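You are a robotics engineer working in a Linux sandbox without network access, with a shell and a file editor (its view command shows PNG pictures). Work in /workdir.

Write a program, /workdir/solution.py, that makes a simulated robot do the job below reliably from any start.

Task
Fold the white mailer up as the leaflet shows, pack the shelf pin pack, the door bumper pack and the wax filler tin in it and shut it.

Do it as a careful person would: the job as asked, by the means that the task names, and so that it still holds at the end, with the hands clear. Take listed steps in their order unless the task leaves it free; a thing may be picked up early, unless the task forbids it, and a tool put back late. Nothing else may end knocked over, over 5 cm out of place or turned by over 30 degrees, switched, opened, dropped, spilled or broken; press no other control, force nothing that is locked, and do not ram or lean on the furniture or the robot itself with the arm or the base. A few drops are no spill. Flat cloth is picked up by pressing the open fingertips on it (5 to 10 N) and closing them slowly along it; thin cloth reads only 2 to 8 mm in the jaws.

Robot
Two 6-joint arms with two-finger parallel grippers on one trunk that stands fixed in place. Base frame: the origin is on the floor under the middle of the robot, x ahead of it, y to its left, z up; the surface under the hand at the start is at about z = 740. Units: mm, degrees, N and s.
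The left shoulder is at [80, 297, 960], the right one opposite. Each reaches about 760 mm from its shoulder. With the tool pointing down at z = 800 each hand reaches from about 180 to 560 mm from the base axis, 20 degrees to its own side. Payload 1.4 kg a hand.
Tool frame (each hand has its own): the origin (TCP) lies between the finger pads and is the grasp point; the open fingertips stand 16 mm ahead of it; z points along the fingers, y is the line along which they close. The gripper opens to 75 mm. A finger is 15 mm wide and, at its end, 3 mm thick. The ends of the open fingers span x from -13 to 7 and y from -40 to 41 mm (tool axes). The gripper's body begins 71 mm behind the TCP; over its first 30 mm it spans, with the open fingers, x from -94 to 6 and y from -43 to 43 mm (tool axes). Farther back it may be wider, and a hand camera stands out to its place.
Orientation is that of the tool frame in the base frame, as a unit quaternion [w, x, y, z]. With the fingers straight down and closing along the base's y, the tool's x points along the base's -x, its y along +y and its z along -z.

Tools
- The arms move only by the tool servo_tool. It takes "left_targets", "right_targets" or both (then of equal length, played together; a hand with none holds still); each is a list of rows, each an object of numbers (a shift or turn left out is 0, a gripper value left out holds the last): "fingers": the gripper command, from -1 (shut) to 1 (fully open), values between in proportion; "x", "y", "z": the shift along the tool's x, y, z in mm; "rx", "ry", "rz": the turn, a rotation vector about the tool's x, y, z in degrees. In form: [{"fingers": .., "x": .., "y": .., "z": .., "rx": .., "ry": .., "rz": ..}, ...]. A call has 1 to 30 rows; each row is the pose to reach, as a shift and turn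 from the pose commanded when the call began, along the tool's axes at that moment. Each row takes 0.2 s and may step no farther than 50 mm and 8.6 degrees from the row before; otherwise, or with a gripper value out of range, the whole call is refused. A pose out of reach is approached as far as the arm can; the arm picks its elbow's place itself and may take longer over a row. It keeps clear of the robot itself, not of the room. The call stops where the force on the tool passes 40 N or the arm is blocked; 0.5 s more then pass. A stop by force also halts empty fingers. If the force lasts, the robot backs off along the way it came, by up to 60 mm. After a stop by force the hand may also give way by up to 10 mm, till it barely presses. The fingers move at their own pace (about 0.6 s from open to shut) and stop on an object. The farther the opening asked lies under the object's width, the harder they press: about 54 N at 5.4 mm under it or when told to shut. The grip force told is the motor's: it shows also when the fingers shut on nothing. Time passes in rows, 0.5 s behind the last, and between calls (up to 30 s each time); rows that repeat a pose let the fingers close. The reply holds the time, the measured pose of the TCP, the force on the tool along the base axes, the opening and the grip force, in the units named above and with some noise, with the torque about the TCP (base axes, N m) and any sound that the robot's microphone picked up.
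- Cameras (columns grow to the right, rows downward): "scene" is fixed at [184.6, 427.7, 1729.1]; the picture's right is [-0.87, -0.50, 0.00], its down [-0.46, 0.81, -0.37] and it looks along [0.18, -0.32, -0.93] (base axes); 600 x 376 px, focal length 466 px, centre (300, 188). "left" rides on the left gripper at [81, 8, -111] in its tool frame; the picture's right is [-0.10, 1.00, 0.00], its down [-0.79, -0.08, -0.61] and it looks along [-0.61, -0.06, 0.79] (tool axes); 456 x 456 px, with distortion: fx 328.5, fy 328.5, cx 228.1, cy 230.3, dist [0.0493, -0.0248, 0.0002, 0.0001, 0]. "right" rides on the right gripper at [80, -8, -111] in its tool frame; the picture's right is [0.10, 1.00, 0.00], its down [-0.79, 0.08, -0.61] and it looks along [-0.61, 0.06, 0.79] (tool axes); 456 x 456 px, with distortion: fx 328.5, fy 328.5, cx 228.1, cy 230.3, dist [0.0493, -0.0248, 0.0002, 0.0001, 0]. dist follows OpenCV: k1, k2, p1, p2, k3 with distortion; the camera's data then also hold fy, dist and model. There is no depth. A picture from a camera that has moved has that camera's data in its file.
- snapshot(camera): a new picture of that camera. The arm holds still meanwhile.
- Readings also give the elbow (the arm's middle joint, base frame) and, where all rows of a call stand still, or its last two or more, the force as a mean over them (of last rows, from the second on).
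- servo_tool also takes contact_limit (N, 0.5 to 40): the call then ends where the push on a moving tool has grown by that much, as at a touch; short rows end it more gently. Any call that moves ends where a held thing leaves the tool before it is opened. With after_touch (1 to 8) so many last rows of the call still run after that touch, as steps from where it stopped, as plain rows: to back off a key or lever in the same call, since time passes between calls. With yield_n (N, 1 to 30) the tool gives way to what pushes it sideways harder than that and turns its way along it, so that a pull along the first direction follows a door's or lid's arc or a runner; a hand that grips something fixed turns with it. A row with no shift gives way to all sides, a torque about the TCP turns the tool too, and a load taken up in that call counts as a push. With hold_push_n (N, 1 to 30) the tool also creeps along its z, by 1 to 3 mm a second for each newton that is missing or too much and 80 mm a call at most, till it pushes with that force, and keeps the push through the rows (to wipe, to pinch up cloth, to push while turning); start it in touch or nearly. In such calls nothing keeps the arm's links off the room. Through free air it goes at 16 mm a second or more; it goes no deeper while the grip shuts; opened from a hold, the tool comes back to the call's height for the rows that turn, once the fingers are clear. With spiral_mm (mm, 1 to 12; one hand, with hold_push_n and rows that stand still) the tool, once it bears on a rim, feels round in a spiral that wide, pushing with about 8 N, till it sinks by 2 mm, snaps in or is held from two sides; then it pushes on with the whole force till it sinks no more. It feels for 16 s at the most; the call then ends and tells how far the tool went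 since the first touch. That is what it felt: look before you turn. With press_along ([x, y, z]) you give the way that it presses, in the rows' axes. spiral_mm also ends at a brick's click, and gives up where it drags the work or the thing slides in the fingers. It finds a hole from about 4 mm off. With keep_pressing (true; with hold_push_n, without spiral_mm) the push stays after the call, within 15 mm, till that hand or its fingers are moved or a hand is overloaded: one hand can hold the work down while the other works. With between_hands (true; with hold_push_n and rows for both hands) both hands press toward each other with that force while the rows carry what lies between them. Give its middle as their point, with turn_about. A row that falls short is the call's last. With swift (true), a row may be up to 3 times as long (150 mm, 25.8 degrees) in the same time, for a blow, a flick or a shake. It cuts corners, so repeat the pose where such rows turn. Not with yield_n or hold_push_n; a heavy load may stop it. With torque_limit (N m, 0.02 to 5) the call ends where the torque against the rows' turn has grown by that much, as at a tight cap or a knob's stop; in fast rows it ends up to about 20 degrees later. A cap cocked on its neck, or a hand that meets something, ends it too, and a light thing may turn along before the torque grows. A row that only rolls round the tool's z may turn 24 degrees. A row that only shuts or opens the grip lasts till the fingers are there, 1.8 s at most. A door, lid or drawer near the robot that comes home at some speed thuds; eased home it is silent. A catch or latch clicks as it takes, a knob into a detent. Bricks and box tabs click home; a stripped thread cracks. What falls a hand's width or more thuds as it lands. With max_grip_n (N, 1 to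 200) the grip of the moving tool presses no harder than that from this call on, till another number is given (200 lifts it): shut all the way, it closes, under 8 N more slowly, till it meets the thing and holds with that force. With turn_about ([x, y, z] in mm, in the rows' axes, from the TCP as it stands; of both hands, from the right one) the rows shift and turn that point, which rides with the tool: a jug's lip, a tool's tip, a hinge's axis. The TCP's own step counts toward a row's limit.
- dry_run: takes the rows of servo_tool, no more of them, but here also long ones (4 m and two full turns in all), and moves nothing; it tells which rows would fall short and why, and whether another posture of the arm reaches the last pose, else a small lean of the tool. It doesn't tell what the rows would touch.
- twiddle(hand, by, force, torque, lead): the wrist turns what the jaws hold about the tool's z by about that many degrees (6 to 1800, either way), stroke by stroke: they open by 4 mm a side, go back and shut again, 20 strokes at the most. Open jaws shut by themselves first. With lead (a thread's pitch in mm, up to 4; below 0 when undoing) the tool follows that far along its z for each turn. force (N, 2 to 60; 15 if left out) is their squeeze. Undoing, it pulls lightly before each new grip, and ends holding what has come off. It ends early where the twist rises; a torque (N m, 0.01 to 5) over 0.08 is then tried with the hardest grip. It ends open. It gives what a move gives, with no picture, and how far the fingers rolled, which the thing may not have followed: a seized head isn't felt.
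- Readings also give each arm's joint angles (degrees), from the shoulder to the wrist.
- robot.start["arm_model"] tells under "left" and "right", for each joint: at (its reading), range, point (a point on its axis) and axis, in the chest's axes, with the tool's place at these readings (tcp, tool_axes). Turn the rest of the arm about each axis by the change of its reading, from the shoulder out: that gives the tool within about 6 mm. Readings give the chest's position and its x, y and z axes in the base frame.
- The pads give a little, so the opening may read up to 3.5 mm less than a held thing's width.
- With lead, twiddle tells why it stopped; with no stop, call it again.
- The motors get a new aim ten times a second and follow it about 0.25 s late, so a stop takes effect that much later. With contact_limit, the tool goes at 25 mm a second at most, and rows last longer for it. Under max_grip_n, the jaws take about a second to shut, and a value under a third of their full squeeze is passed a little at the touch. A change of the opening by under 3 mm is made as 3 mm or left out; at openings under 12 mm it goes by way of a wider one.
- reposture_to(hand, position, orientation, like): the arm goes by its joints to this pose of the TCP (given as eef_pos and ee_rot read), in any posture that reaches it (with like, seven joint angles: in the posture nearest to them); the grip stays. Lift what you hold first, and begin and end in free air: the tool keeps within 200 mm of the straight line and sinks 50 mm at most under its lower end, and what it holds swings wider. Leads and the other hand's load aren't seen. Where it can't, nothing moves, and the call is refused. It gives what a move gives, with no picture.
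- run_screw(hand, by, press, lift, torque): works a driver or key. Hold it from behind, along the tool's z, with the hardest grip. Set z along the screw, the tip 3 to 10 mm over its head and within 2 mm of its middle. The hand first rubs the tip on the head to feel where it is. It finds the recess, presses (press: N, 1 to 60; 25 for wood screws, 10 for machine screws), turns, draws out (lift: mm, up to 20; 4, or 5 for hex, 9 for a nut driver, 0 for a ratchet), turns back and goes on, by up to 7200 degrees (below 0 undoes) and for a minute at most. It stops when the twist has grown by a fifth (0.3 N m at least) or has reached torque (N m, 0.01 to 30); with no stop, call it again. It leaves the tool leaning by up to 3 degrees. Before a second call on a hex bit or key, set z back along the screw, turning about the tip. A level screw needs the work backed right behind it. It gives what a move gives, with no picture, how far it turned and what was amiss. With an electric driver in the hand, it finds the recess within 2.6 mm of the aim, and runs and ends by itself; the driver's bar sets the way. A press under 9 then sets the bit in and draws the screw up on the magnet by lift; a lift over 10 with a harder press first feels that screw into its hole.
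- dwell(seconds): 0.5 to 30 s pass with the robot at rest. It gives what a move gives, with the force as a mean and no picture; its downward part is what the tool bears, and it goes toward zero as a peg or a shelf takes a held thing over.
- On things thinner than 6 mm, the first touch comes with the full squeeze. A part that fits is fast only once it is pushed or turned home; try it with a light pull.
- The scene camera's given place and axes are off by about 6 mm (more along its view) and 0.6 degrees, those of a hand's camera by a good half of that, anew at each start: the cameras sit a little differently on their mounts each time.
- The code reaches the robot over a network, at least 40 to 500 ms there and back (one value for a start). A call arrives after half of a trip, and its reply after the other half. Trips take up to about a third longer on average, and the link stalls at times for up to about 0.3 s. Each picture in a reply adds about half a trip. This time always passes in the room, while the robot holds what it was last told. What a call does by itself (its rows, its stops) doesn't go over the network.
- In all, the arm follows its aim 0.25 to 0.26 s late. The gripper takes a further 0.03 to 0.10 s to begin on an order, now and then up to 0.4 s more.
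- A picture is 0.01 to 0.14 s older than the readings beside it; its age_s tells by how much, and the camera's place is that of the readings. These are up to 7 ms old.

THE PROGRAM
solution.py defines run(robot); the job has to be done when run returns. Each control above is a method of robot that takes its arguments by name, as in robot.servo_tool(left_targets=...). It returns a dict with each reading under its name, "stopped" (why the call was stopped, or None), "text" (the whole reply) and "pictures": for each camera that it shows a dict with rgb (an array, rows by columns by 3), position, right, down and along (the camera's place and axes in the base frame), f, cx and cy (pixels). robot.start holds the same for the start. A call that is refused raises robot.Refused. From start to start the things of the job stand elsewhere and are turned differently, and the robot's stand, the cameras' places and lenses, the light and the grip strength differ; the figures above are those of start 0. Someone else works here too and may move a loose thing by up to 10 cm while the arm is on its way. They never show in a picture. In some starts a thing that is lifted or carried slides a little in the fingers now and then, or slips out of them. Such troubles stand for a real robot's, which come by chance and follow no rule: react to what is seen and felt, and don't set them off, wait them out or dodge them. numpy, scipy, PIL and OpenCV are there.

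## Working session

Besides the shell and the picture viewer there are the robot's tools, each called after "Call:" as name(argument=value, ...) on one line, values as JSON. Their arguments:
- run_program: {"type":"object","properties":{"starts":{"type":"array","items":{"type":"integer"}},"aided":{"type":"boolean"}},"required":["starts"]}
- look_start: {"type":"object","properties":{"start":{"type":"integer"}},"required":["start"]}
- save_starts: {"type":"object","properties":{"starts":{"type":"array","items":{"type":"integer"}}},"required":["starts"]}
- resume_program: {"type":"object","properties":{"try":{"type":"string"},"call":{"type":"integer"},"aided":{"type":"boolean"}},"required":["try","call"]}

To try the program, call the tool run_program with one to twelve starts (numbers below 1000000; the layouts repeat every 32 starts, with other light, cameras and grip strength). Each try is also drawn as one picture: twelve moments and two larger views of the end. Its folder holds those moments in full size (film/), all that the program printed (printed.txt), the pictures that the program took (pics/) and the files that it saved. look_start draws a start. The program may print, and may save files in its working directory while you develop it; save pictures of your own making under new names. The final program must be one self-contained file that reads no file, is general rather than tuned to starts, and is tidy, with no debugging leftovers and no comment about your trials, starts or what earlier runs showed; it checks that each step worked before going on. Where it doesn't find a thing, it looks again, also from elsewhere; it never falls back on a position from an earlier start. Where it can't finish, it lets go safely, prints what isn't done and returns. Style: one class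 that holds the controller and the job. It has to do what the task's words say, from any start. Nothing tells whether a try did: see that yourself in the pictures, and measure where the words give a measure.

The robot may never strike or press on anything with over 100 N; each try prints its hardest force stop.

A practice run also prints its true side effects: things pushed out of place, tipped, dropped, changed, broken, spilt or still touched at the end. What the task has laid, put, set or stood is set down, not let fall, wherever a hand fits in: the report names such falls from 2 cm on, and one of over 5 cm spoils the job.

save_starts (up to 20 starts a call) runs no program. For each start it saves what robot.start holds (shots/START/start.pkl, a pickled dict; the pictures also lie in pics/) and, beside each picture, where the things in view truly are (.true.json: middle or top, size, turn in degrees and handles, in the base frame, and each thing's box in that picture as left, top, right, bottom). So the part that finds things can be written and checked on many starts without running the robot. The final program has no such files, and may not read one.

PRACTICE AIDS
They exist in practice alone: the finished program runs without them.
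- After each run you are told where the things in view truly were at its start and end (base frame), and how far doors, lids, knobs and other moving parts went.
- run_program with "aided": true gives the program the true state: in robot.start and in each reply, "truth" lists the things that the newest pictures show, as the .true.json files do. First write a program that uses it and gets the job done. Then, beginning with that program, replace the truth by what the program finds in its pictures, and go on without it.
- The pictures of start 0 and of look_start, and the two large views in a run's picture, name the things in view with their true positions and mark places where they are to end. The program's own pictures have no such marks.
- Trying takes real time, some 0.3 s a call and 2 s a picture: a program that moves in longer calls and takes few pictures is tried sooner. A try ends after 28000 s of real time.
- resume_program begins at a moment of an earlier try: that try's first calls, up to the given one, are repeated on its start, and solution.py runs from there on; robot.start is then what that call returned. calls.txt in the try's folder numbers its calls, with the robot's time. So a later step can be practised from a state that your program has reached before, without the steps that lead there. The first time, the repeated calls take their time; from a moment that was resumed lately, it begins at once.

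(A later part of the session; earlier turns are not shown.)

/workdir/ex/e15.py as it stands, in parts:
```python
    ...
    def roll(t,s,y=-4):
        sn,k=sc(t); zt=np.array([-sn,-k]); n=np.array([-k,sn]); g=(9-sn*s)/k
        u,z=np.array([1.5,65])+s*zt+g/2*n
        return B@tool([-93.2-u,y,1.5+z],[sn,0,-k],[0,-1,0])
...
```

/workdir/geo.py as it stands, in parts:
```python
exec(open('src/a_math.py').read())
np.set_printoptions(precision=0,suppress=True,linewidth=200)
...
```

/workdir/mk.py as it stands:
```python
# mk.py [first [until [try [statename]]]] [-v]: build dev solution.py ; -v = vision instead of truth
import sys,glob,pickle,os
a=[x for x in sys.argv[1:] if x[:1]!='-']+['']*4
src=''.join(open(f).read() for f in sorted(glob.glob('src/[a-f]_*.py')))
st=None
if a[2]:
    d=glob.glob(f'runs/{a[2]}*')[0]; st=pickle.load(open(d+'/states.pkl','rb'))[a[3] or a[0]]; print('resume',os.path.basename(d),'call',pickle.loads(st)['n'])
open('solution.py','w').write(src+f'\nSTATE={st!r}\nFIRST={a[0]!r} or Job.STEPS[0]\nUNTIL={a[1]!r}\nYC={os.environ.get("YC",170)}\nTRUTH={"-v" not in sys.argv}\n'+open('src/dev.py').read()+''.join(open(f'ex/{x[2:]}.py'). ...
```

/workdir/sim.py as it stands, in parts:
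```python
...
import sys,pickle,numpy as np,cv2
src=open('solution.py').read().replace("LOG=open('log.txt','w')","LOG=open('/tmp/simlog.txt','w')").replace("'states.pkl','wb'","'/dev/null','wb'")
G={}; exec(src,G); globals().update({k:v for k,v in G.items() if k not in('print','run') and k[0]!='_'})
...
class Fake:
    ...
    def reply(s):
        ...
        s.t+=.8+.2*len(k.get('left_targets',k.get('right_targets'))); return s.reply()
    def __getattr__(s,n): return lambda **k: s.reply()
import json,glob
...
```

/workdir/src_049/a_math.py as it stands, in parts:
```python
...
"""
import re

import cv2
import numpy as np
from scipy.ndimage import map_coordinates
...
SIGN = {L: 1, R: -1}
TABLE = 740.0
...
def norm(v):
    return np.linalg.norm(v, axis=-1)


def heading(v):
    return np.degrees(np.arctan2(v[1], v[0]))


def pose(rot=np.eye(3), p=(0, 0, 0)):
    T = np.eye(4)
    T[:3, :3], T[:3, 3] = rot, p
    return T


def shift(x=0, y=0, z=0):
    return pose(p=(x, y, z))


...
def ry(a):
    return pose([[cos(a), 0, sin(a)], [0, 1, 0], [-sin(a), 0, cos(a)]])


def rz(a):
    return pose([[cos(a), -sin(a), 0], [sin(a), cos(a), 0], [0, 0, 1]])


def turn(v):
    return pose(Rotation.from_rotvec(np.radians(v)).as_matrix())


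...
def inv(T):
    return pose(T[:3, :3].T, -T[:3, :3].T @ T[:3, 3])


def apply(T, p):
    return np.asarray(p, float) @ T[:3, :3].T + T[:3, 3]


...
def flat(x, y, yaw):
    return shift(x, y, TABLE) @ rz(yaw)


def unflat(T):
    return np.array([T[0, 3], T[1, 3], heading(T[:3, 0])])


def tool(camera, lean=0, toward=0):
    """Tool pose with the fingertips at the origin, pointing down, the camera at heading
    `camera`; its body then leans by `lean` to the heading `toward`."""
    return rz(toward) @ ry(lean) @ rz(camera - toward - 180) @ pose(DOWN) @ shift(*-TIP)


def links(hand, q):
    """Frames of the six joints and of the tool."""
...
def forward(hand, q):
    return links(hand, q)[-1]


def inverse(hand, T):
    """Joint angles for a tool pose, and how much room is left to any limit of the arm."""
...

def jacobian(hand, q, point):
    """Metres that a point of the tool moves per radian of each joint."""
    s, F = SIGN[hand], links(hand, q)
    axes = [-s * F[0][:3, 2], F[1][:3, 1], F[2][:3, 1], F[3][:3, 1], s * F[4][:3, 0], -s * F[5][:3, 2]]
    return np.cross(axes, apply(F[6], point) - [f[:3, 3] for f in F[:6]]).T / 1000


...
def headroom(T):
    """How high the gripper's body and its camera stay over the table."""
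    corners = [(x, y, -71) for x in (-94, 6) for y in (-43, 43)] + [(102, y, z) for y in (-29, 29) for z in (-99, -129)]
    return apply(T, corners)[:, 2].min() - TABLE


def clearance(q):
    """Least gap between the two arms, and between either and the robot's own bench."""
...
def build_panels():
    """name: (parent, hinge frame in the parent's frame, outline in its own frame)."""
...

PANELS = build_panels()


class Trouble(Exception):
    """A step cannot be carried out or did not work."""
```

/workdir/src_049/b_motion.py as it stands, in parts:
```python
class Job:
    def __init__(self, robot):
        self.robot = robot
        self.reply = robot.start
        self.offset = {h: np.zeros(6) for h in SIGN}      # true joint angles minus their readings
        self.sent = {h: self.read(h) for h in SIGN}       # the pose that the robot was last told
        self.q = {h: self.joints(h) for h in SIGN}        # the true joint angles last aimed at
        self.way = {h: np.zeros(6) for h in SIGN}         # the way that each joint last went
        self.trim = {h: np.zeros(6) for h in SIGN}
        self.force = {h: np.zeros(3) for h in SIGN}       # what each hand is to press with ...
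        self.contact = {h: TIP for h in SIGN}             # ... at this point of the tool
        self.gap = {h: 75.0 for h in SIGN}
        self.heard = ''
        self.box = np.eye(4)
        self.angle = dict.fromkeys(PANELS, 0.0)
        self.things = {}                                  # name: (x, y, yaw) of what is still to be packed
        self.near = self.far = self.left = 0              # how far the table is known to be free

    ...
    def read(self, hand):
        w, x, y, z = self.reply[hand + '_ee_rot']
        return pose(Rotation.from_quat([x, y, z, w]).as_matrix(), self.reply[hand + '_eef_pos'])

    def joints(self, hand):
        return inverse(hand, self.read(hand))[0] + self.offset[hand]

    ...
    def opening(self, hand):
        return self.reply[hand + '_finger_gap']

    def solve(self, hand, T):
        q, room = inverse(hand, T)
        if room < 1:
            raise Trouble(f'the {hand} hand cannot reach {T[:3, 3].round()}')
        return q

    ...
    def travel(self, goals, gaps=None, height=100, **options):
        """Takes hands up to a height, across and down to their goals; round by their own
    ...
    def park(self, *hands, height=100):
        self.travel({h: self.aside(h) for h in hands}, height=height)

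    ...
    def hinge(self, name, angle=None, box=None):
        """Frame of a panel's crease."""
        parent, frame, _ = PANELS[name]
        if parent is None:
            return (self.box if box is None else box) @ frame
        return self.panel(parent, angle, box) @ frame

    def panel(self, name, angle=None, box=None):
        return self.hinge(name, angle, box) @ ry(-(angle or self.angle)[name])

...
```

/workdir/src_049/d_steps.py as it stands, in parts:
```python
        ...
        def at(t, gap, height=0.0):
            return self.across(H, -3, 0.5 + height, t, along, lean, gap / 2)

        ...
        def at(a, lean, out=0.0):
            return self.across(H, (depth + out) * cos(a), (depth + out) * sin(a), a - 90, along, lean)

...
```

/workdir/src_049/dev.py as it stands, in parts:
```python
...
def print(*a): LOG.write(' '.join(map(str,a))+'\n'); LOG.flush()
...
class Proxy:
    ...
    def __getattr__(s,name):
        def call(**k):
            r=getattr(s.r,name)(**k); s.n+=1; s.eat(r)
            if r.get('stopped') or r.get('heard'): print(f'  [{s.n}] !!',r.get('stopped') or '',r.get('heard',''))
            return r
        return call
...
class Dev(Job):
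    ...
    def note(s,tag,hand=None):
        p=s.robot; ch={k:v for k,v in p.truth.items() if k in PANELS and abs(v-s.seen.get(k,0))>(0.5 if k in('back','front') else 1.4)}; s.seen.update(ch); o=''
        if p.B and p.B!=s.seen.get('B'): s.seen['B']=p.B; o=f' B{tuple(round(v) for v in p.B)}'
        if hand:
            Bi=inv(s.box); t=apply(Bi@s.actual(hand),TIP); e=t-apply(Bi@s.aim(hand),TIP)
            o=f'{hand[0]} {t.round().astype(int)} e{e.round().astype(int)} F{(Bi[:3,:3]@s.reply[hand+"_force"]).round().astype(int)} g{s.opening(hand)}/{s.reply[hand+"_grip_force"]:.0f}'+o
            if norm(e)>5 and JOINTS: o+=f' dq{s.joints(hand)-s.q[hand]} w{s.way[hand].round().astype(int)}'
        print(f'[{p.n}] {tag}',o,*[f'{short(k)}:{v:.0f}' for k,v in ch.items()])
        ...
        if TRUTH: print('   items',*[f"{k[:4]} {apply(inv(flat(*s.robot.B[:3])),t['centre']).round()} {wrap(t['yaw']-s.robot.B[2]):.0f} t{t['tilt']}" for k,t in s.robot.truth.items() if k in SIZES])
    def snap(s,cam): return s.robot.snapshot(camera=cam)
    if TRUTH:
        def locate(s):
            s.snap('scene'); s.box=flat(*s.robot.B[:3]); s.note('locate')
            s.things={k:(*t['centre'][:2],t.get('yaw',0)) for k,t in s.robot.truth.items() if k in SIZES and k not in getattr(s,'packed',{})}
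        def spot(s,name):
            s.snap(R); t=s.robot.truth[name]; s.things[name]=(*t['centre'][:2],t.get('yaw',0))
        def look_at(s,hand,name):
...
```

View /workdir/v/a.png

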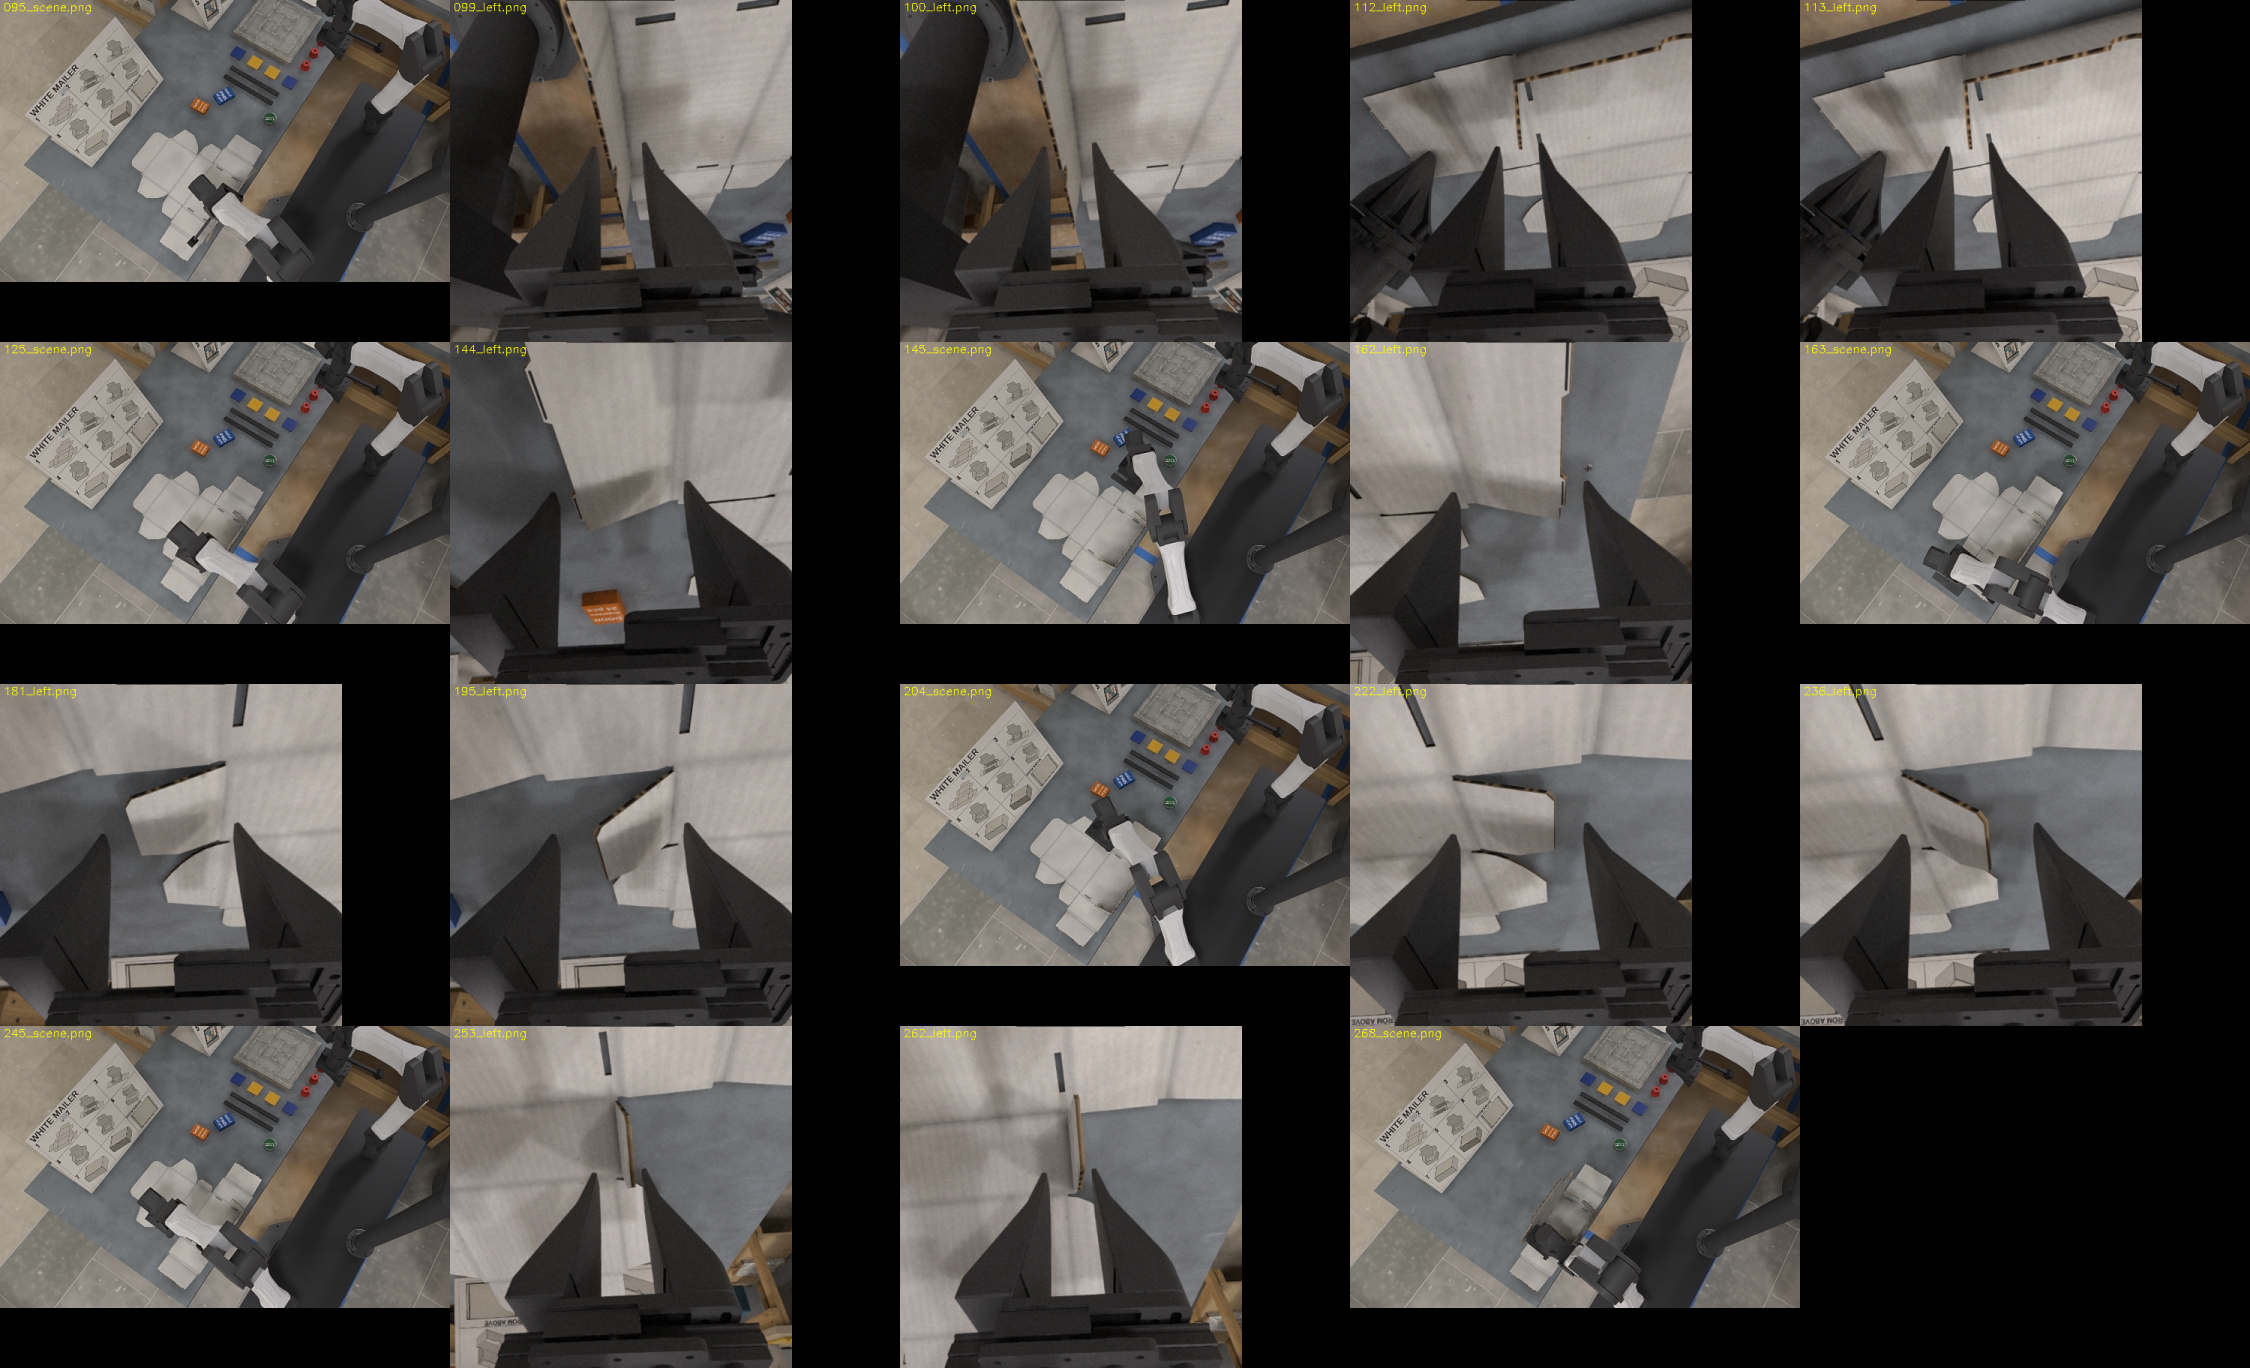

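```bash
cd /workdir && python3 - <<'E'
import re
s=open('src/a_math.py').read()
s=s.replace('''def jacobian(hand, q, point):
    """Metres that a point of the tool moves per radian of each joint."""
    s, F = SIGN[hand], links(hand, q)
    axes = [-s * F[0][:3, 2], F[1][:3, 1], F[2][:3, 1], F[3][:3, 1], s * F[4][:3, 0], -s * F[5][:3, 2]]
    return np.cross(axes, apply(F[6], point) - [f[:3, 3] for f in F[:6]]).T / 1000
''','''def joint_axes(hand, q):
    """The direction of each joint's axis, and a point on it."""
    s, F = SIGN[hand], links(hand, q)
    axes = [-s * F[0][:3, 2], F[1][:3, 1], F[2][:3, 1], F[3][:3, 1], s * F[4][:3, 0], -s * F[5][:3, 2]]
    return np.array(axes), np.array([f[:3, 3] for f in F[:6]])


def jacobian(hand, q, point):
    """Metres that a point of the tool moves per radian of each joint."""
    axes, pivots = joint_axes(hand, q)
    return np.cross(axes, apply(forward(hand, q), point) - pivots).T / 1000
''')
s=s.replace('''PANELS = build_panels()


class Trouble(Exception):
    """A step cannot be carried out or did not work."""

''','''PANELS = build_panels()
''')
s=s.replace("import re\n","import re\nfrom itertools import product\nfrom types import SimpleNamespace\n")
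open('src/a_math.py','w').write(s)
E
cat > src/a_sight.py <<'E'
NAMES = list(PANELS)


def lineage(name):
    """A panel and all that it hangs on."""
    return [name] + lineage(PANELS[name][0]) if name else []


def unfolded(name):
    """A panel's frame in the flat blank."""
    return unfolded(PANELS[name][0]) @ PANELS[name][1] if name else np.eye(4)


def build_blank():
    """A map of the flat blank that holds each panel's number, and points along the panels' rims:
    the number, the place, the outward direction and whether the card is cut there."""
    chart, rims = np.full((900, 1000), -1, np.int32), []
    outlines = [(k, apply(unfolded(name), np.c_[o, np.zeros(len(o))])) for k, (name, (_, _, o)) in enumerate(PANELS.items())]
    slots = [(0, np.array([(x + a, y + b, 1.5) for a, b in ((-2.2, -12.2), (-2.2, 12.2), (2.2, 12.2), (2.2, -12.2))]))
             for x in (-86, 86) for y in (-32.2, 32.2)]
    for i, (k, outline) in enumerate(outlines + slots):
        cv2.fillPoly(chart, [(outline[:, :2] * 2 + (500, 270)).round().astype(np.int32)], k if i < len(outlines) else -1)
        sense = np.sign(cv2.contourArea(outline[:, :2].astype(np.float32), True)) * (1 if i < len(outlines) else -1)
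        for a, b in zip(outline, np.roll(outline, -1, 0)):
            n = int(norm(b - a) / 5)
            rims += [(k, a + (b - a) * (j + 0.5) / n, sense * np.cross(b - a, (0, 0, 1)) / norm(b - a)) for j in range(n)]
    owner, place, outward = map(np.array, zip(*rims))
    return chart, SimpleNamespace(owner=owner, place=place, outward=outward, cut=charted(chart, place + outward) < 0)


def charted(chart, p):
    column, row = np.clip(p[..., 0] * 2 + 500.5, 0, 999), np.clip(p[..., 1] * 2 + 270.5, 0, 899)
    return chart[row.astype(int), column.astype(int)]


CHART, RIMS = build_blank()
UNFOLD = np.array([inv(unfolded(name)) for name in NAMES])
CARRIES = {name: np.array([name in lineage(other) for other in NAMES]) for name in NAMES}


def unit(v):
    return v / np.maximum(norm(v), 1e-9)[..., None]


def dot(a, b):
    return (a * b).sum(-1)


def cuboid(xs, ys, zs):
    return list(product(xs, ys, zs))


def arm_parts(hand, q, gap):
    """Corners of convex parts that cover an arm, the fingers and their body last."""
    F = links(hand, q)
    fingers = [cuboid((-3, 8), (s * (gap / 2 - 1), s * (gap / 2 + 4)), [17])
               + cuboid((-45, 8), (s * (gap / 2 - 1), s * (gap / 2 + 30)), [-71]) for s in (1, -1)]
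    parts = [(1, cuboid((-45, 45), (-45, 45), (-60, 300))), (2, cuboid((-40, 275), (-42, 42), (-35, 95))),
             (3, cuboid((-40, 40), (-45, 45), (-110, 35))), (6, cuboid((-82, -6), (-38, 38), (-200, -100))),
             (6, cuboid((0, 106), (-30, 30), (-135, -92))), (6, cuboid((-94, 9), (-55, 55), (-101, -68)))]
    return [apply(F[k], corners) for k, corners in parts + [(6, finger) for finger in fingers]]


def pixels(shot, camera, points):
    """Where points lie in a picture, and how far before the camera."""
    p = apply(inv(camera), points)
    return p[..., :2] / np.maximum(p[..., 2:], 8) * shot.f + shot.centre, p[..., 2]


def pierce(frames, eye, points):
    """For each panel and point: how far before the point the line of sight meets that panel."""
    back = np.linalg.inv(frames)
    origin = back[:, None, :3, :3] @ eye + back[:, None, :3, 3] - (0, 0, 1.5)
    ray = (points - eye) @ back[:, :3, :3].transpose(0, 2, 1)
    t = -origin[..., 2] / np.where(abs(ray[..., 2]) < 1e-6, 1e-6, ray[..., 2])
    met = (charted(CHART, origin + t[..., None] * ray) == np.arange(len(frames))[:, None]) & (t > 0)
    return np.where(met, (1 - t) * norm(points - eye), -np.inf)


def visible_edges(frames, shot, camera):
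    """Points of the mailer at which a picture should step from bright to dark: their panels, their
    places, and the pixels that each moves toward the dark side per mm in space."""
    eye, n = camera[:3, 3], len(RIMS.owner)
    owner, cut, side = np.tile(RIMS.owner, 2), np.tile(RIMS.cut, 2), np.repeat([1.0, -1.0], n)
    turned = frames[owner, :3, :3]
    place = dot(turned, np.tile(RIMS.place, (2, 1))[:, None]) + frames[owner, :3, 3]
    outward, face = dot(turned, np.tile(RIMS.outward, (2, 1))[:, None]), turned[:, :, 2] * side[:, None]
    place += 1.5 * face * cut[:, None]
    uv, depth = pixels(shot, camera, place)
    across = unit(np.cross(place - eye, np.cross(face, outward)))
    band = cut & (dot(eye - place, outward) > 0) & (3 * abs(dot(across, face)) * shot.f > 1.5 * depth)
    across *= np.sign(dot(across, np.where(band[:, None], -face, outward)))[:, None]
    place += 1.5 * across * ~cut[:, None]
    keep = (band | (dot(eye - place, face) > 0)) & (depth > 30) & (uv > 0).all(1) & (uv < shot.size).all(1)
    owner, place, across, band, depth, cut = (a[keep] for a in (owner, place, across, band, depth, cut))
    hits = pierce(frames, eye, place + across * np.where(cut, 0.8, 2)[:, None])
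    hits[owner, np.arange(len(owner))] = -np.inf
    keep = hits.max(0) < np.where(band, 3, -1e6)
    slope = across * (shot.f / depth / norm(across @ camera[:3, :2]))[:, None]
    return owner[keep], place[keep], slope[keep]


def steps_near(shot, uv, way, reach):
    """The four best steps from bright to dark along a line through each point: how many pixels
    off they lie, and how clear they are, from 0 to 1."""
    run = np.arange(-reach - 2, reach + 3)
    spots = (uv[:, None] + way[:, None] * run[:, None]).astype(np.float32)
    aside = (way[:, None, ::-1] * (1.2, -1.2)).astype(np.float32)
    level = sum(cv2.remap(shot.light, spots + k * aside, None, cv2.INTER_LINEAR, borderMode=cv2.BORDER_REPLICATE)
                for k in (-1, 0, 1)) / 3
    fall = level[:, :-2] - level[:, 2:]
    before, here, after = fall[:, :-2], fall[:, 1:-1], fall[:, 2:]
    free = cv2.remap(shot.free, spots, None, cv2.INTER_NEAREST)[:, 2:-2]
    clear = np.clip((here - 0.04) / 0.2, 0, 1) * (here >= before) * (here > after) * free
    off = run[2:-2] + np.clip(0.5 * (before - after) / np.minimum(before - 2 * here + after, -1e-6), -0.5, 0.5)
    best = np.argsort(-clear * (1 + here / 10 - abs(off) / reach / 2), 1)[:, :4]
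    return np.take_along_axis(off, best, 1), np.take_along_axis(clear, best, 1), free[:, reach] > 0


class Trouble(Exception):
    """A step cannot be carried out or did not work."""


E
cat > src/c_vision.py <<'E'

    # ---------------------------------------------------------------- seeing

    def develop(self, camera, picture):
        """Frees a picture of its distortion and marks where the arms hide the view."""
        f, centre = picture['f'], np.array([picture['cx'], picture['cy']])
        lens = np.array([[f, 0, centre[0]], [0, picture.get('fy', f), centre[1]], [0, 0, 1]])
        ideal = np.array([[f, 0, centre[0]], [0, f, centre[1]], [0, 0, 1]])
        size = np.array(picture['rgb'].shape[1::-1])
        maps = cv2.initUndistortRectifyMap(lens, np.array(picture.get('dist', [0] * 5), float), None, ideal, size, cv2.CV_32FC1)
        rgb = cv2.remap(np.asarray(picture['rgb'], np.float32), *maps, cv2.INTER_CUBIC, borderMode=cv2.BORDER_REPLICATE)
        rgb = np.maximum(cv2.GaussianBlur(rgb, (0, 0), 0.6), 0)
        shot = SimpleNamespace(camera=camera, f=f, centre=centre, size=size, rgb=rgb, given=self.given(picture),
                               light=np.log(rgb[..., 2] * 0.5 + rgb[..., 1] * 0.5 + 15), wobble=np.zeros(6))
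        if camera in SIGN:
            shot.q = inverse(camera, shot.given @ inv(self.bracket[camera]))[0]
        free = np.zeros(rgb.shape[:2], np.uint8)
        free[(maps[0] > 1) & (maps[1] > 1) & (maps[0] < size[0] - 2) & (maps[1] < size[1] - 2)] = 1
        for hand in SIGN:
            q = shot.q + self.offset[hand] if hand == camera else self.joints(hand)
            for corners in arm_parts(hand, q, self.opening(hand))[-3 if hand == camera else 0:]:
                uv, depth = pixels(shot, self.viewpoint(shot), corners)
                if depth.max() > 40:
                    cv2.fillConvexPoly(free, cv2.convexHull(uv.astype(np.int32)), 0)
        shot.free = cv2.erode(free, np.ones((7, 7)))
        return shot

    @staticmethod
    def given(picture):
        axes = np.c_[picture['right'], picture['down'], picture['along']]
        return pose(Rotation.from_matrix(axes).as_matrix(), picture['position'])

    def shoot(self, camera):
        return self.develop(camera, self.robot.snapshot(camera=camera)['pictures'][camera])

    def viewpoint(self, shot):
        """The camera's pose for a picture, with all that is known of its errors."""
        name, error = shot.camera, self.mount[shot.camera] + shot.wobble
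        T = forward(name, shot.q + self.offset[name]) @ self.bracket[name] if name in SIGN else shot.given
        return T @ shift(*error[:3]) @ turn(error[3:])

    def frames(self):
        """For each panel, the move from its place in the flat blank to where it is."""
        return np.array([self.panel(name) for name in NAMES]) @ UNFOLD

    def match(self, shots, doubt, reach):
        """Sets the mailer's edges against the pictures. Tells for each point its panel, how it moves
        with each unknown, and the steps of brightness near it."""
        frames, found = self.frames(), []
        for i, shot in enumerate(shots):
            camera = self.viewpoint(shot)
            owner, place, slope = visible_edges(frames, shot, camera)
            if not len(owner):
                continue

            def swing(axes, pivots):
                return np.radians(dot(np.cross(place[:, None] - pivots, slope[:, None]), np.atleast_2d(axes)))

            columns = []
            for key, sigma in doubt.items():
                if key == 'box':
                    columns.append(np.c_[slope[:, :2], swing((0, 0, 1), self.box[:3, 3])])
                elif key in PANELS:
                    H = self.hinge(key)
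                    columns.append(swing(-H[:3, 1], H[:3, 3]) * CARRIES[key][owner, None])
                elif key == ('offset', shot.camera):
                    columns.append(-swing(*joint_axes(shot.camera, shot.q + self.offset[shot.camera])))
                elif key in (('mount', shot.camera), ('wobble', i)):
                    columns.append(-np.c_[slope @ camera[:3, :3], swing(camera[:3, :3].T, camera[:3, 3])])
                else:
                    columns.append(np.zeros((len(owner), len(sigma))))
            off, clear, free = steps_near(shot, pixels(shot, camera, place)[0], unit(slope @ camera[:3, :2]), reach)
            found.append([a[free] for a in (owner, np.hstack(columns), off, clear)])
        if not found:
            return np.zeros(0, int), np.zeros((0, len(np.hstack(list(doubt.values()))))), np.zeros((0, 4)), np.zeros((0, 4))
        return [np.concatenate(parts) for parts in zip(*found)]

    def nudge(self, shots, key, change):
        if key == 'box':
            self.box = flat(*(unflat(self.box) + change))
        elif key in PANELS:
            self.angle[key] += change[0]
        elif key[0] == 'wobble':
            shots[key[1]].wobble += change
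        else:
            getattr(self, key[0])[key[1]] += change

    def fit(self, shots, doubt, search=True):
        """Adjusts the unknowns, each known so far to within its doubt, till the mailer's edges fall on
        those in the pictures. Tells the doubt that is left and the share of edges that were found."""
        doubt = {key: np.atleast_1d(np.array(sigma, float)) for key, sigma in doubt.items()}
        ends = np.cumsum([len(sigma) for sigma in doubt.values()])
        where = {key: slice(end - len(sigma), end) for (key, sigma), end in zip(doubt.items(), ends)}
        sigma = np.hstack(list(doubt.values()))
        moved = np.hstack([shots[key[1]].wobble if key[0] == 'wobble' else 0 * doubt[key] for key in doubt])
        spread = sigma.copy()
        for key in ['box'] + [name for name in NAMES if doubt.get(name, 0) > 2.5] if search else []:
            part, size = where[key], doubt[key]
            if key == 'box':
                grid, starts, spread[part] = np.array(list(product(np.linspace(-2.6, 2.6, 19), repeat=3))) * size, [0], size / 7
            else:
                n = int(size[0] * 0.3 + 0.5)
                grid, starts, spread[part] = np.arange(-4, 4.1)[:, None], 8 * np.arange(-n, n + 1), 0.6
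            best = (-np.inf, None)
            for start in starts:
                self.nudge(shots, key, start + 0 * size)
                owner, J, off, clear = self.match(shots, doubt, 60 if key == 'box' else 30)
                self.nudge(shots, key, -start + 0 * size)
                use = np.ones(len(J), bool) if key == 'box' else CARRIES[key][owner]
                J, off, clear = J[use], off[use], clear[use]
                width = np.sqrt(1 + J ** 2 @ spread ** 2)[:, None]
                table = (clear[..., None] * np.exp(-0.5 * ((np.arange(-64, 65) - off[..., None]) / width[..., None]) ** 2)).max(1)
                index = np.clip(J[:, part] @ grid.T + 64.5, 0, 128).astype(int)
                score = np.take_along_axis(table / np.sqrt(width), index, 1).sum(0) - 0.5 * (((start + grid) / size) ** 2).sum(1)
                best = max(best, (score.max(), start + grid[score.argmax()]), key=lambda choice: choice[0])
            self.nudge(shots, key, best[1])
            moved[part] += best[1]
        for loose in (1, 0.4, 0.1):
            owner, J, off, clear = self.match(shots, doubt, 30 if loose == 1 else 12)
            change, rows = np.zeros(len(sigma)), np.arange(len(J))
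            width = np.sqrt(J ** 2 @ spread ** 2) * loose * search + 1 + 2 * loose
            for share in (1, 1, 0.8, 0.6, 0.5):
                miss = off - (J @ change)[:, None]
                weights = clear / (1 + (miss / np.maximum(width * share, 1)[:, None]) ** 2) ** 2
                pick = weights.argmax(1)
                weight = weights[rows, pick] / np.maximum(width * share / 2, 1)
                information = J.T @ (J * weight[:, None]) + np.diag(sigma ** -2)
                change = np.linalg.solve(information, J.T @ (weight * off[rows, pick]) - moved / sigma ** 2)
            moved += change
            for key, part in where.items():
                self.nudge(shots, key, change[part])
        left = np.sqrt(np.diag(np.linalg.inv(information)))
        met = ((abs(miss) < 2) & (clear > 0.1)).any(1)
        return SimpleNamespace(left={key: left[part] for key, part in where.items()}, owner=owner, met=met,
                               moved={key: moved[part] for key, part in where.items()})

    def scan(self, shots, yaws):
        """Looks for the mailer's outline all over the table, in pictures laid flat on it."""
        x, y = np.meshgrid(np.arange(0, 900, 4.0), np.arange(-400, 700, 4.0))
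        field, best = np.zeros((2, *x.shape), np.float32), (-np.inf, None)
        for shot in shots:
            uv, depth = pixels(shot, self.viewpoint(shot), np.dstack([x, y, 0 * x + TABLE + 2]))
            uv = uv.astype(np.float32)
            light = cv2.GaussianBlur(cv2.remap(shot.light, uv, None, cv2.INTER_LINEAR), (0, 0), 0.7)
            fall = -np.array(np.gradient(light))[::-1]
            free = cv2.erode(cv2.remap(shot.free, uv, None, cv2.INTER_NEAREST), np.ones((3, 3))) * (depth > 30)
            field += fall / np.hypot(np.hypot(*fall), 0.06) * free
        field = [cv2.GaussianBlur(part, (0, 0), 1) for part in field]
        camera, place = self.viewpoint(shots[0]), unflat(self.box)[:2]
        whole = SimpleNamespace(f=shots[0].f, centre=np.array([2000, 2000]), size=np.array([4000, 4000]))
        for yaw in yaws:
            self.box = flat(*place, yaw)
            _, points, slope = visible_edges(self.frames(), whole, camera)
            sight = points - camera[:3, 3]
            cells = ((points + sight * ((TABLE + 2 - points[:, 2]) / sight[:, 2])[:, None])[:, :2] - place) / 4 + 90.5
            stencil = np.zeros((181, 181, 2), np.float32)
            np.add.at(stencil, tuple(np.clip(cells, 0, 180).astype(int).T[::-1]), unit(slope[:, :2]))
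            score = sum(cv2.filter2D(field[k], -1, stencil[..., k], borderType=cv2.BORDER_CONSTANT) for k in (0, 1))
            best = max(best, (score.max(), (x.flat[score.argmax()], y.flat[score.argmax()], yaw)), key=lambda choice: choice[0])
        self.box = flat(*best[1])
        return best[0]

E
python3 - <<'E'
s=open('/workdir/src/b_motion.py').read()
s=s.replace("""        self.sent = {h: self.read(h)""","""        self.bracket = {h: inv(self.read(h)) @ self.given(robot.start['pictures'][h]) for h in SIGN}
        self.mount = {camera: np.zeros(6) for camera in (L, R, 'scene')}     # how each camera sits awry
        self.sent = {h: self.read(h)""")
open('/workdir/src/b_motion.py','w').write(s)
E
cat > off.py <<'E'
# offline access to the sources
import glob,pickle,json,time,sys
exec(''.join(open(f).read() for f in sorted(glob.glob('/workdir/src/[a-f]_*.py'))))
np.set_printoptions(precision=1,suppress=True,linewidth=200)
def start(n):
    st=pickle.load(open(f'/workdir/shots/{n}/start.pkl','rb'))
    th={t['name']:t for g in glob.glob(f'/workdir/shots/{n}/pics/*.true.json') for t in json.load(open(g))['things']}
    return Job(SimpleNamespace(start=st)),st,th
def draw(j,shot,S=1,text=''):
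    im=np.clip(shot.rgb[...,::-1],0,255).astype(np.uint8).copy(); im[shot.free==0]=im[shot.free==0]*np.array([.8,.8,1])+np.array([0,0,0])
    cs,_=cv2.findContours(shot.free,cv2.RETR_LIST,cv2.CHAIN_APPROX_NONE); cv2.drawContours(im,cs,-1,(160,0,160),1)
    im=cv2.resize(im,None,fx=S,fy=S,interpolation=cv2.INTER_CUBIC)
    C=j.viewpoint(shot); o,P,g=visible_edges(j.frames(),shot,C)
    if len(o):
        uv=pixels(shot,C,P)[0]; off,cl,fr=steps_near(shot,uv,unit(g@C[:3,:2]),6); met=((abs(off)<2)&(cl>.1)).any(1)
        for p,m,f in zip(uv,met,fr):
            if f: cv2.circle(im,tuple((((p+.5)*S-.5)*8).round().astype(int).tolist()),10,(0,220,0) if m else (0,0,255),-1,cv2.LINE_AA,3)
    cv2.putText(im,text,(3,14),0,.5,(0,255,255),1)
    return im
def sheet(ims,cols,out='/workdir/v/a.png',scale=1):
    h=max(i.shape[0] for i in ims); w=max(i.shape[1] for i in ims); M=np.zeros((h*-(-len(ims)//cols),w*cols,3),np.uint8)
    for k,i in enumerate(ims): M[k//cols*h:k//cols*h+i.shape[0],k%cols*w:k%cols*w+i.shape[1]]=i
    cv2.imwrite(out,cv2.resize(M,None,fx=scale,fy=scale,interpolation=cv2.INTER_AREA))
E
cat > t15.py <<'E'
from off import *
ims=[]
for n in range(32):
    j,st,th=start(n); t0=time.time()
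    dq=max(abs(j.joints(h)-np.delete(st[h+'_joint angles'],2)).max() for h in SIGN)
    s=j.develop('scene',st['pictures']['scene']); j.box=flat(420,170,0)
    sc=j.scan([s],range(-180,180,4)); b0=unflat(j.box); t1=time.time()
    r=j.fit([s],{'box':(4,4,2),('wobble',0):(4,4,6,.4,.4,.4)})
    m=th['white mailer']; T=np.array([*m['centre'][:2],m['yaw']])
    print(n,f'dq{dq:.2f} sc{sc:.0f}',b0-T,unflat(j.box)-T,r.met.sum(),len(r.met),f'{t1-t0:.1f} {time.time()-t1:.2f}')
    if n in(0,7,20,29): ims+=[draw(j,s,1.5,str(n))]
sheet(ims,2)
E
python3 t15.py
```

```text
0 dq0.15 sc121 [-10.  15.  -0.] [-9.1 14.7 -0.6] 237 246 1.1 0.06
1 dq0.15 sc131 [7. 7. 0.] [ 4.7  7.  -0.5] 259 262 1.1 0.07
2 dq0.07 sc177 [11. -3.  0.] [10.1 -3.7  1.2] 332 356 1.1 0.09
3 dq0.12 sc180 [-17.  12.   1.] [-16.4  11.9  -0.6] 319 320 1.2 0.04
4 dq0.09 sc173 [5. 4. 0.] [ 4.2  3.8 -0.7] 283 298 1.1 0.04
5 dq0.05 sc186 [ 8. -4. -2.] [ 5.  -6.2 -0.7] 397 399 1.2 0.07
6 dq0.07 sc160 [-9.  5. -1.] [-8.6  4.9  0.1] 301 303 1.2 0.05
7 dq0.09 sc138 [-1. 17.  0.] [-2.1 15.9 -0. ] 245 272 1.2 0.06
8 dq0.10 sc186 [  2. -12.   0.] [  1.  -12.6  -0.6] 318 340 1.1 0.04
9 dq0.10 sc189 [ 4. -1. -1.] [ 3.8 -1.3 -0.2] 381 407 1.1 0.07
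10 dq0.08 sc196 [10. -2. -1.] [ 8.4 -0.4 -0.8] 335 335 1.1 0.08
11 dq0.13 sc134 [19. -2.  2.] [15.6 -0.8  1.1] 276 288 1.1 0.05
12 dq0.12 sc138 [-5.  2. -2.] [-5.5  2.4 -0.1] 286 288 1.1 0.08
13 dq0.08 sc152 [ 7. -6.  2.] [ 8.4 -5.   0. ] 319 322 1.1 0.04
14 dq0.09 sc195 [ 0. 10.  1.] [-0.5  9.5  0.2] 365 365 1.2 0.08
15 dq0.08 sc204 [10. -1.  0.] [ 8.4 -1.2  0.6] 338 338 1.2 0.04
16 dq0.13 sc156 [19.  1.  1.] [15.3 -2.4 -0.5] 289 297 1.1 0.04
17 dq0.10 sc184 [ 1.  1. -2.] [ 1.1  0.6 -0.6] 345 345 1.1 0.04
18 dq0.12 sc144 [24.  8.  2.] [19.6 10.9  0.1] 304 318 1.1 0.08
19 dq0.09 sc211 [-10.  -7.  -0.] [-9.8 -5.9 -0.2] 357 369 1.1 0.05
20 dq0.08 sc201 [  3. -16.   1.] [ 0.2 -7.  -0.5] 406 407 1.2 0.06
21 dq0.11 sc168 [ 2.  7. -1.] [1.9 6.8 0.6] 325 342 1.1 0.05
22 dq0.09 sc104 [ 1. -3. -2.] [ 1.3 -3.3 -0.6] 217 217 1.1 0.03
23 dq0.10 sc133 [ 4. -8.  2.] [ 2.6 -4.7  0.8] 276 278 1.1 0.04
24 dq0.09 sc122 [3. 0. 1.] [3.7 0.  0.5] 245 252 1.0 0.03
25 dq0.10 sc199 [-3.  1. -1.] [-1.6  1.3 -0.2] 382 410 1.0 0.06
26 dq0.12 sc192 [3. 4. 0.] [ 2.4  5.5 -0.3] 344 363 1.0 0.04
27 dq0.12 sc99 [ 1. -5.  2.] [-0.5 -5.9  0.7] 243 275 1.0 0.04
28 dq0.11 sc191 [13. 11.  0.] [11.9 11.7  0.2] 348 357 1.0 0.04
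29 dq0.10 sc192 [ 6. 14. -1.] [3.7 6.9 0.2] 399 404 1.0 0.04
30 dq0.11 sc131 [-5.  3. -1.] [-4.7  2.9  0.5] 252 256 1.0 0.03
31 dq0.13 sc138 [ 3. 21.  1.] [ 0.1 17.4  0.3] 266 291 1.1 0.04
```

View /workdir/v/a.png

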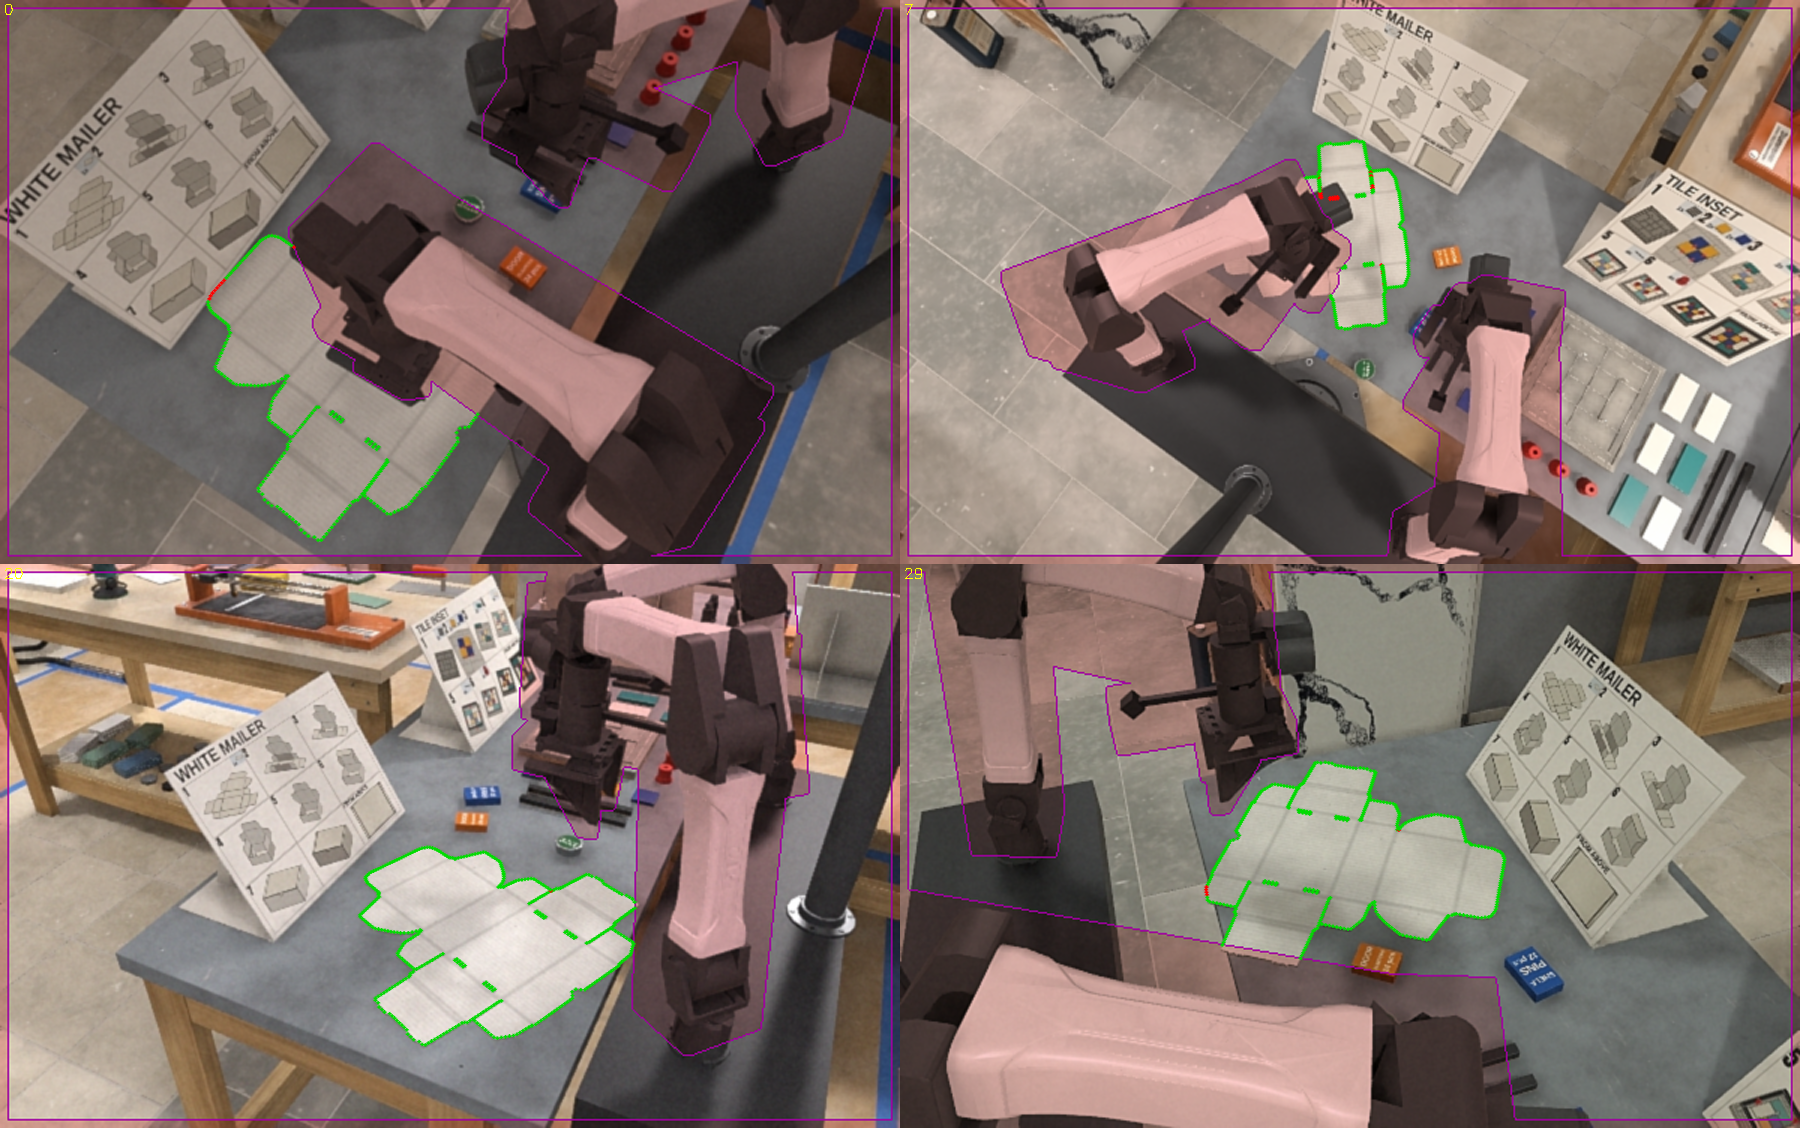

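```bash
cd /workdir && df -h . | tail -1 && python3 - <<'E'
s=open('src/a_sight.py').read()
s=s.replace("""(2, cuboid((-40, 275), (-42, 42), (-35, 95))),
             (3, cuboid((-40, 40), (-45, 45), (-110, 35))),""","""(2, cuboid((-40, 275), (-36, 36), (0, 92))),
             (3, cuboid((-40, 85), (-38, 38), (-108, 30))),""")
open('src/a_sight.py','w').write(s)
s=open('src/c_vision.py').read()
s+='''    def vantage(self, hand, target, distance, roll=0, lean=0, toward=0):
        """A pose, that far from a point, in which the hand's camera has it in its free view. It rolls
        and leans as told, counted from the way to the shoulder, and leans on as the reach calls for."""
        home = heading(np.array([60, 300 * SIGN[hand]]) - target[:2])
        for more in sorted(range(-24, 61, 6), key=abs):
            T = shift(*target) @ rz(home) @ ry(more) @ tool(roll, lean, toward) @ shift(distance * 0.3 - 36, 0, -distance)
            q, room = inverse(hand, T)
            if room > 10 and clearance({**self.q, hand: q}) > 20 and headroom(T) > 50 and T[2, 3] > TABLE + 0.6 * distance:
                return T
        return None

    def survey(self, hand):
        """Pictures of the flat blank from many postures."""
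        spots = apply(self.box, cuboid((-110, 110), (-62, 62, 140), [3]))
        spots = sorted(spots, key=lambda p: norm(p[:2] - (60, 300 * SIGN[hand])))
        views = ((270, 0), (130, 80), (190, 20, 28, 90), (110, 0, 36), (190, -20, 28, -90), (130, -80), (90, -20))
        shots = []
        for i, view in enumerate(views):
            T = self.vantage(hand, spots[i % 3], *view)
            if T is not None:
                self.travel({hand: T}, height=70)
                shots.append(self.shoot(hand))
        return shots

'''
open('src/c_vision.py','w').write(s)
s=open('src/dev.py').read()
s=s.replace("""    def snap(s,cam): return s.robot.snapshot(camera=cam)
""","""    def snap(s,cam): return s.robot.snapshot(camera=cam)
    def develop(s,cam,p):
        shot=Job.develop(s,cam,p); r=s.robot; shot.id=r.n
        pickle.dump(dict(kind='shot',id=r.n,cam=cam,p={**p,'rgb':cv2.imencode('.jpg',np.asarray(p['rgb']),[1,97,0x7,0x111111])[1]},reply={k:v for k,v in s.reply.items() if k not in('pictures','truth','text')},
            sent=dict(s.sent),truth=dict(r.truth),B=r.B,box=s.box,angle=dict(s.angle),bracket=s.bracket,offset=s.offset,mount=s.mount),REC); REC.flush()
        return shot
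""").replace("OFF18=","REC=open('rec.pkl','wb')\nOFF18=")
open('src/dev.py','w').write(s)
s=open('sim.py').read()
s=s.replace(""".replace("'states.pkl','wb'","'/dev/null','wb'")""",""".replace("'states.pkl','wb'","'/dev/null','wb'").replace("'rec.pkl','wb'","'/dev/null','wb'")""")
s=s.replace("    def __getattr__(s,n): return lambda **k: s.reply()","    def __getattr__(s,n): return lambda **k: s.reply()")
open('sim.py','w').write(s)
E
cat > ex/cal.py <<'E'

def step_cal(s):
    s.offset={h:np.zeros(6) for h in SIGN}; s.q={h:s.joints(h) for h in SIGN}
    sc=s.develop('scene',s.robot.start['pictures']['scene']); s.box=flat(420,170,0); s.scan([sc],range(-180,180,4))
    s.park(L,R); s.shoot('scene'); s.note('parked')
    for h in (L,R):
        n=len(s.survey(h))
        spots=sorted(apply(s.box,cuboid((-95,95),(-62,62),[3])),key=lambda p:norm(p[:2]-(60,300*SIGN[h])))
        for p,v in ((spots[0],(30,50)),(spots[1],(30,-30,15))):
            T=s.vantage(h,p,*v)
            if T is not None: s.travel({h:T},height=60); s.shoot(h)
        s.park(h); s.note(f'{h} {n}')
    s.shoot('scene'); s.note('end')
Job.step_cal=step_cal; Job.STEPS=['cal']
E
python3 mk.py cal -xcal && for n in 0 5 7 8 23 29 30; do python3 sim.py $n; cat /tmp/simlog.txt | grep -E 'left|right' | tr '\n' ' '; done
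```

```text
/dev/vda        252G  1.9G   80G   3% /
cal          clear 34; room 6; table 83;
ok calls 46 time 67
[23] left 7  [44] right 7  cal          clear 35; room 6 (park:541 l3); table 97;
ok calls 46 time 65
[23] left 7  [44] right 7  cal          clear 36; room 9; table 97;
ok calls 46 time 63
[23] left 7  [44] right 7  cal          clear 32; room 5 (park:541 r3); table 111;
ok calls 46 time 68
[23] left 7  [44] right 7  cal          clear 21; room 13; table 108;
ok calls 44 time 66
[21] left 6  [42] right 7  cal          clear 36; room 10; table 51;
ok calls 46 time 66
[23] left 7  [44] right 7  cal          clear 24; room 4 (park:541 l3); table 116;
ok calls 38 time 52
[18] left 6  [36] right 7  
```

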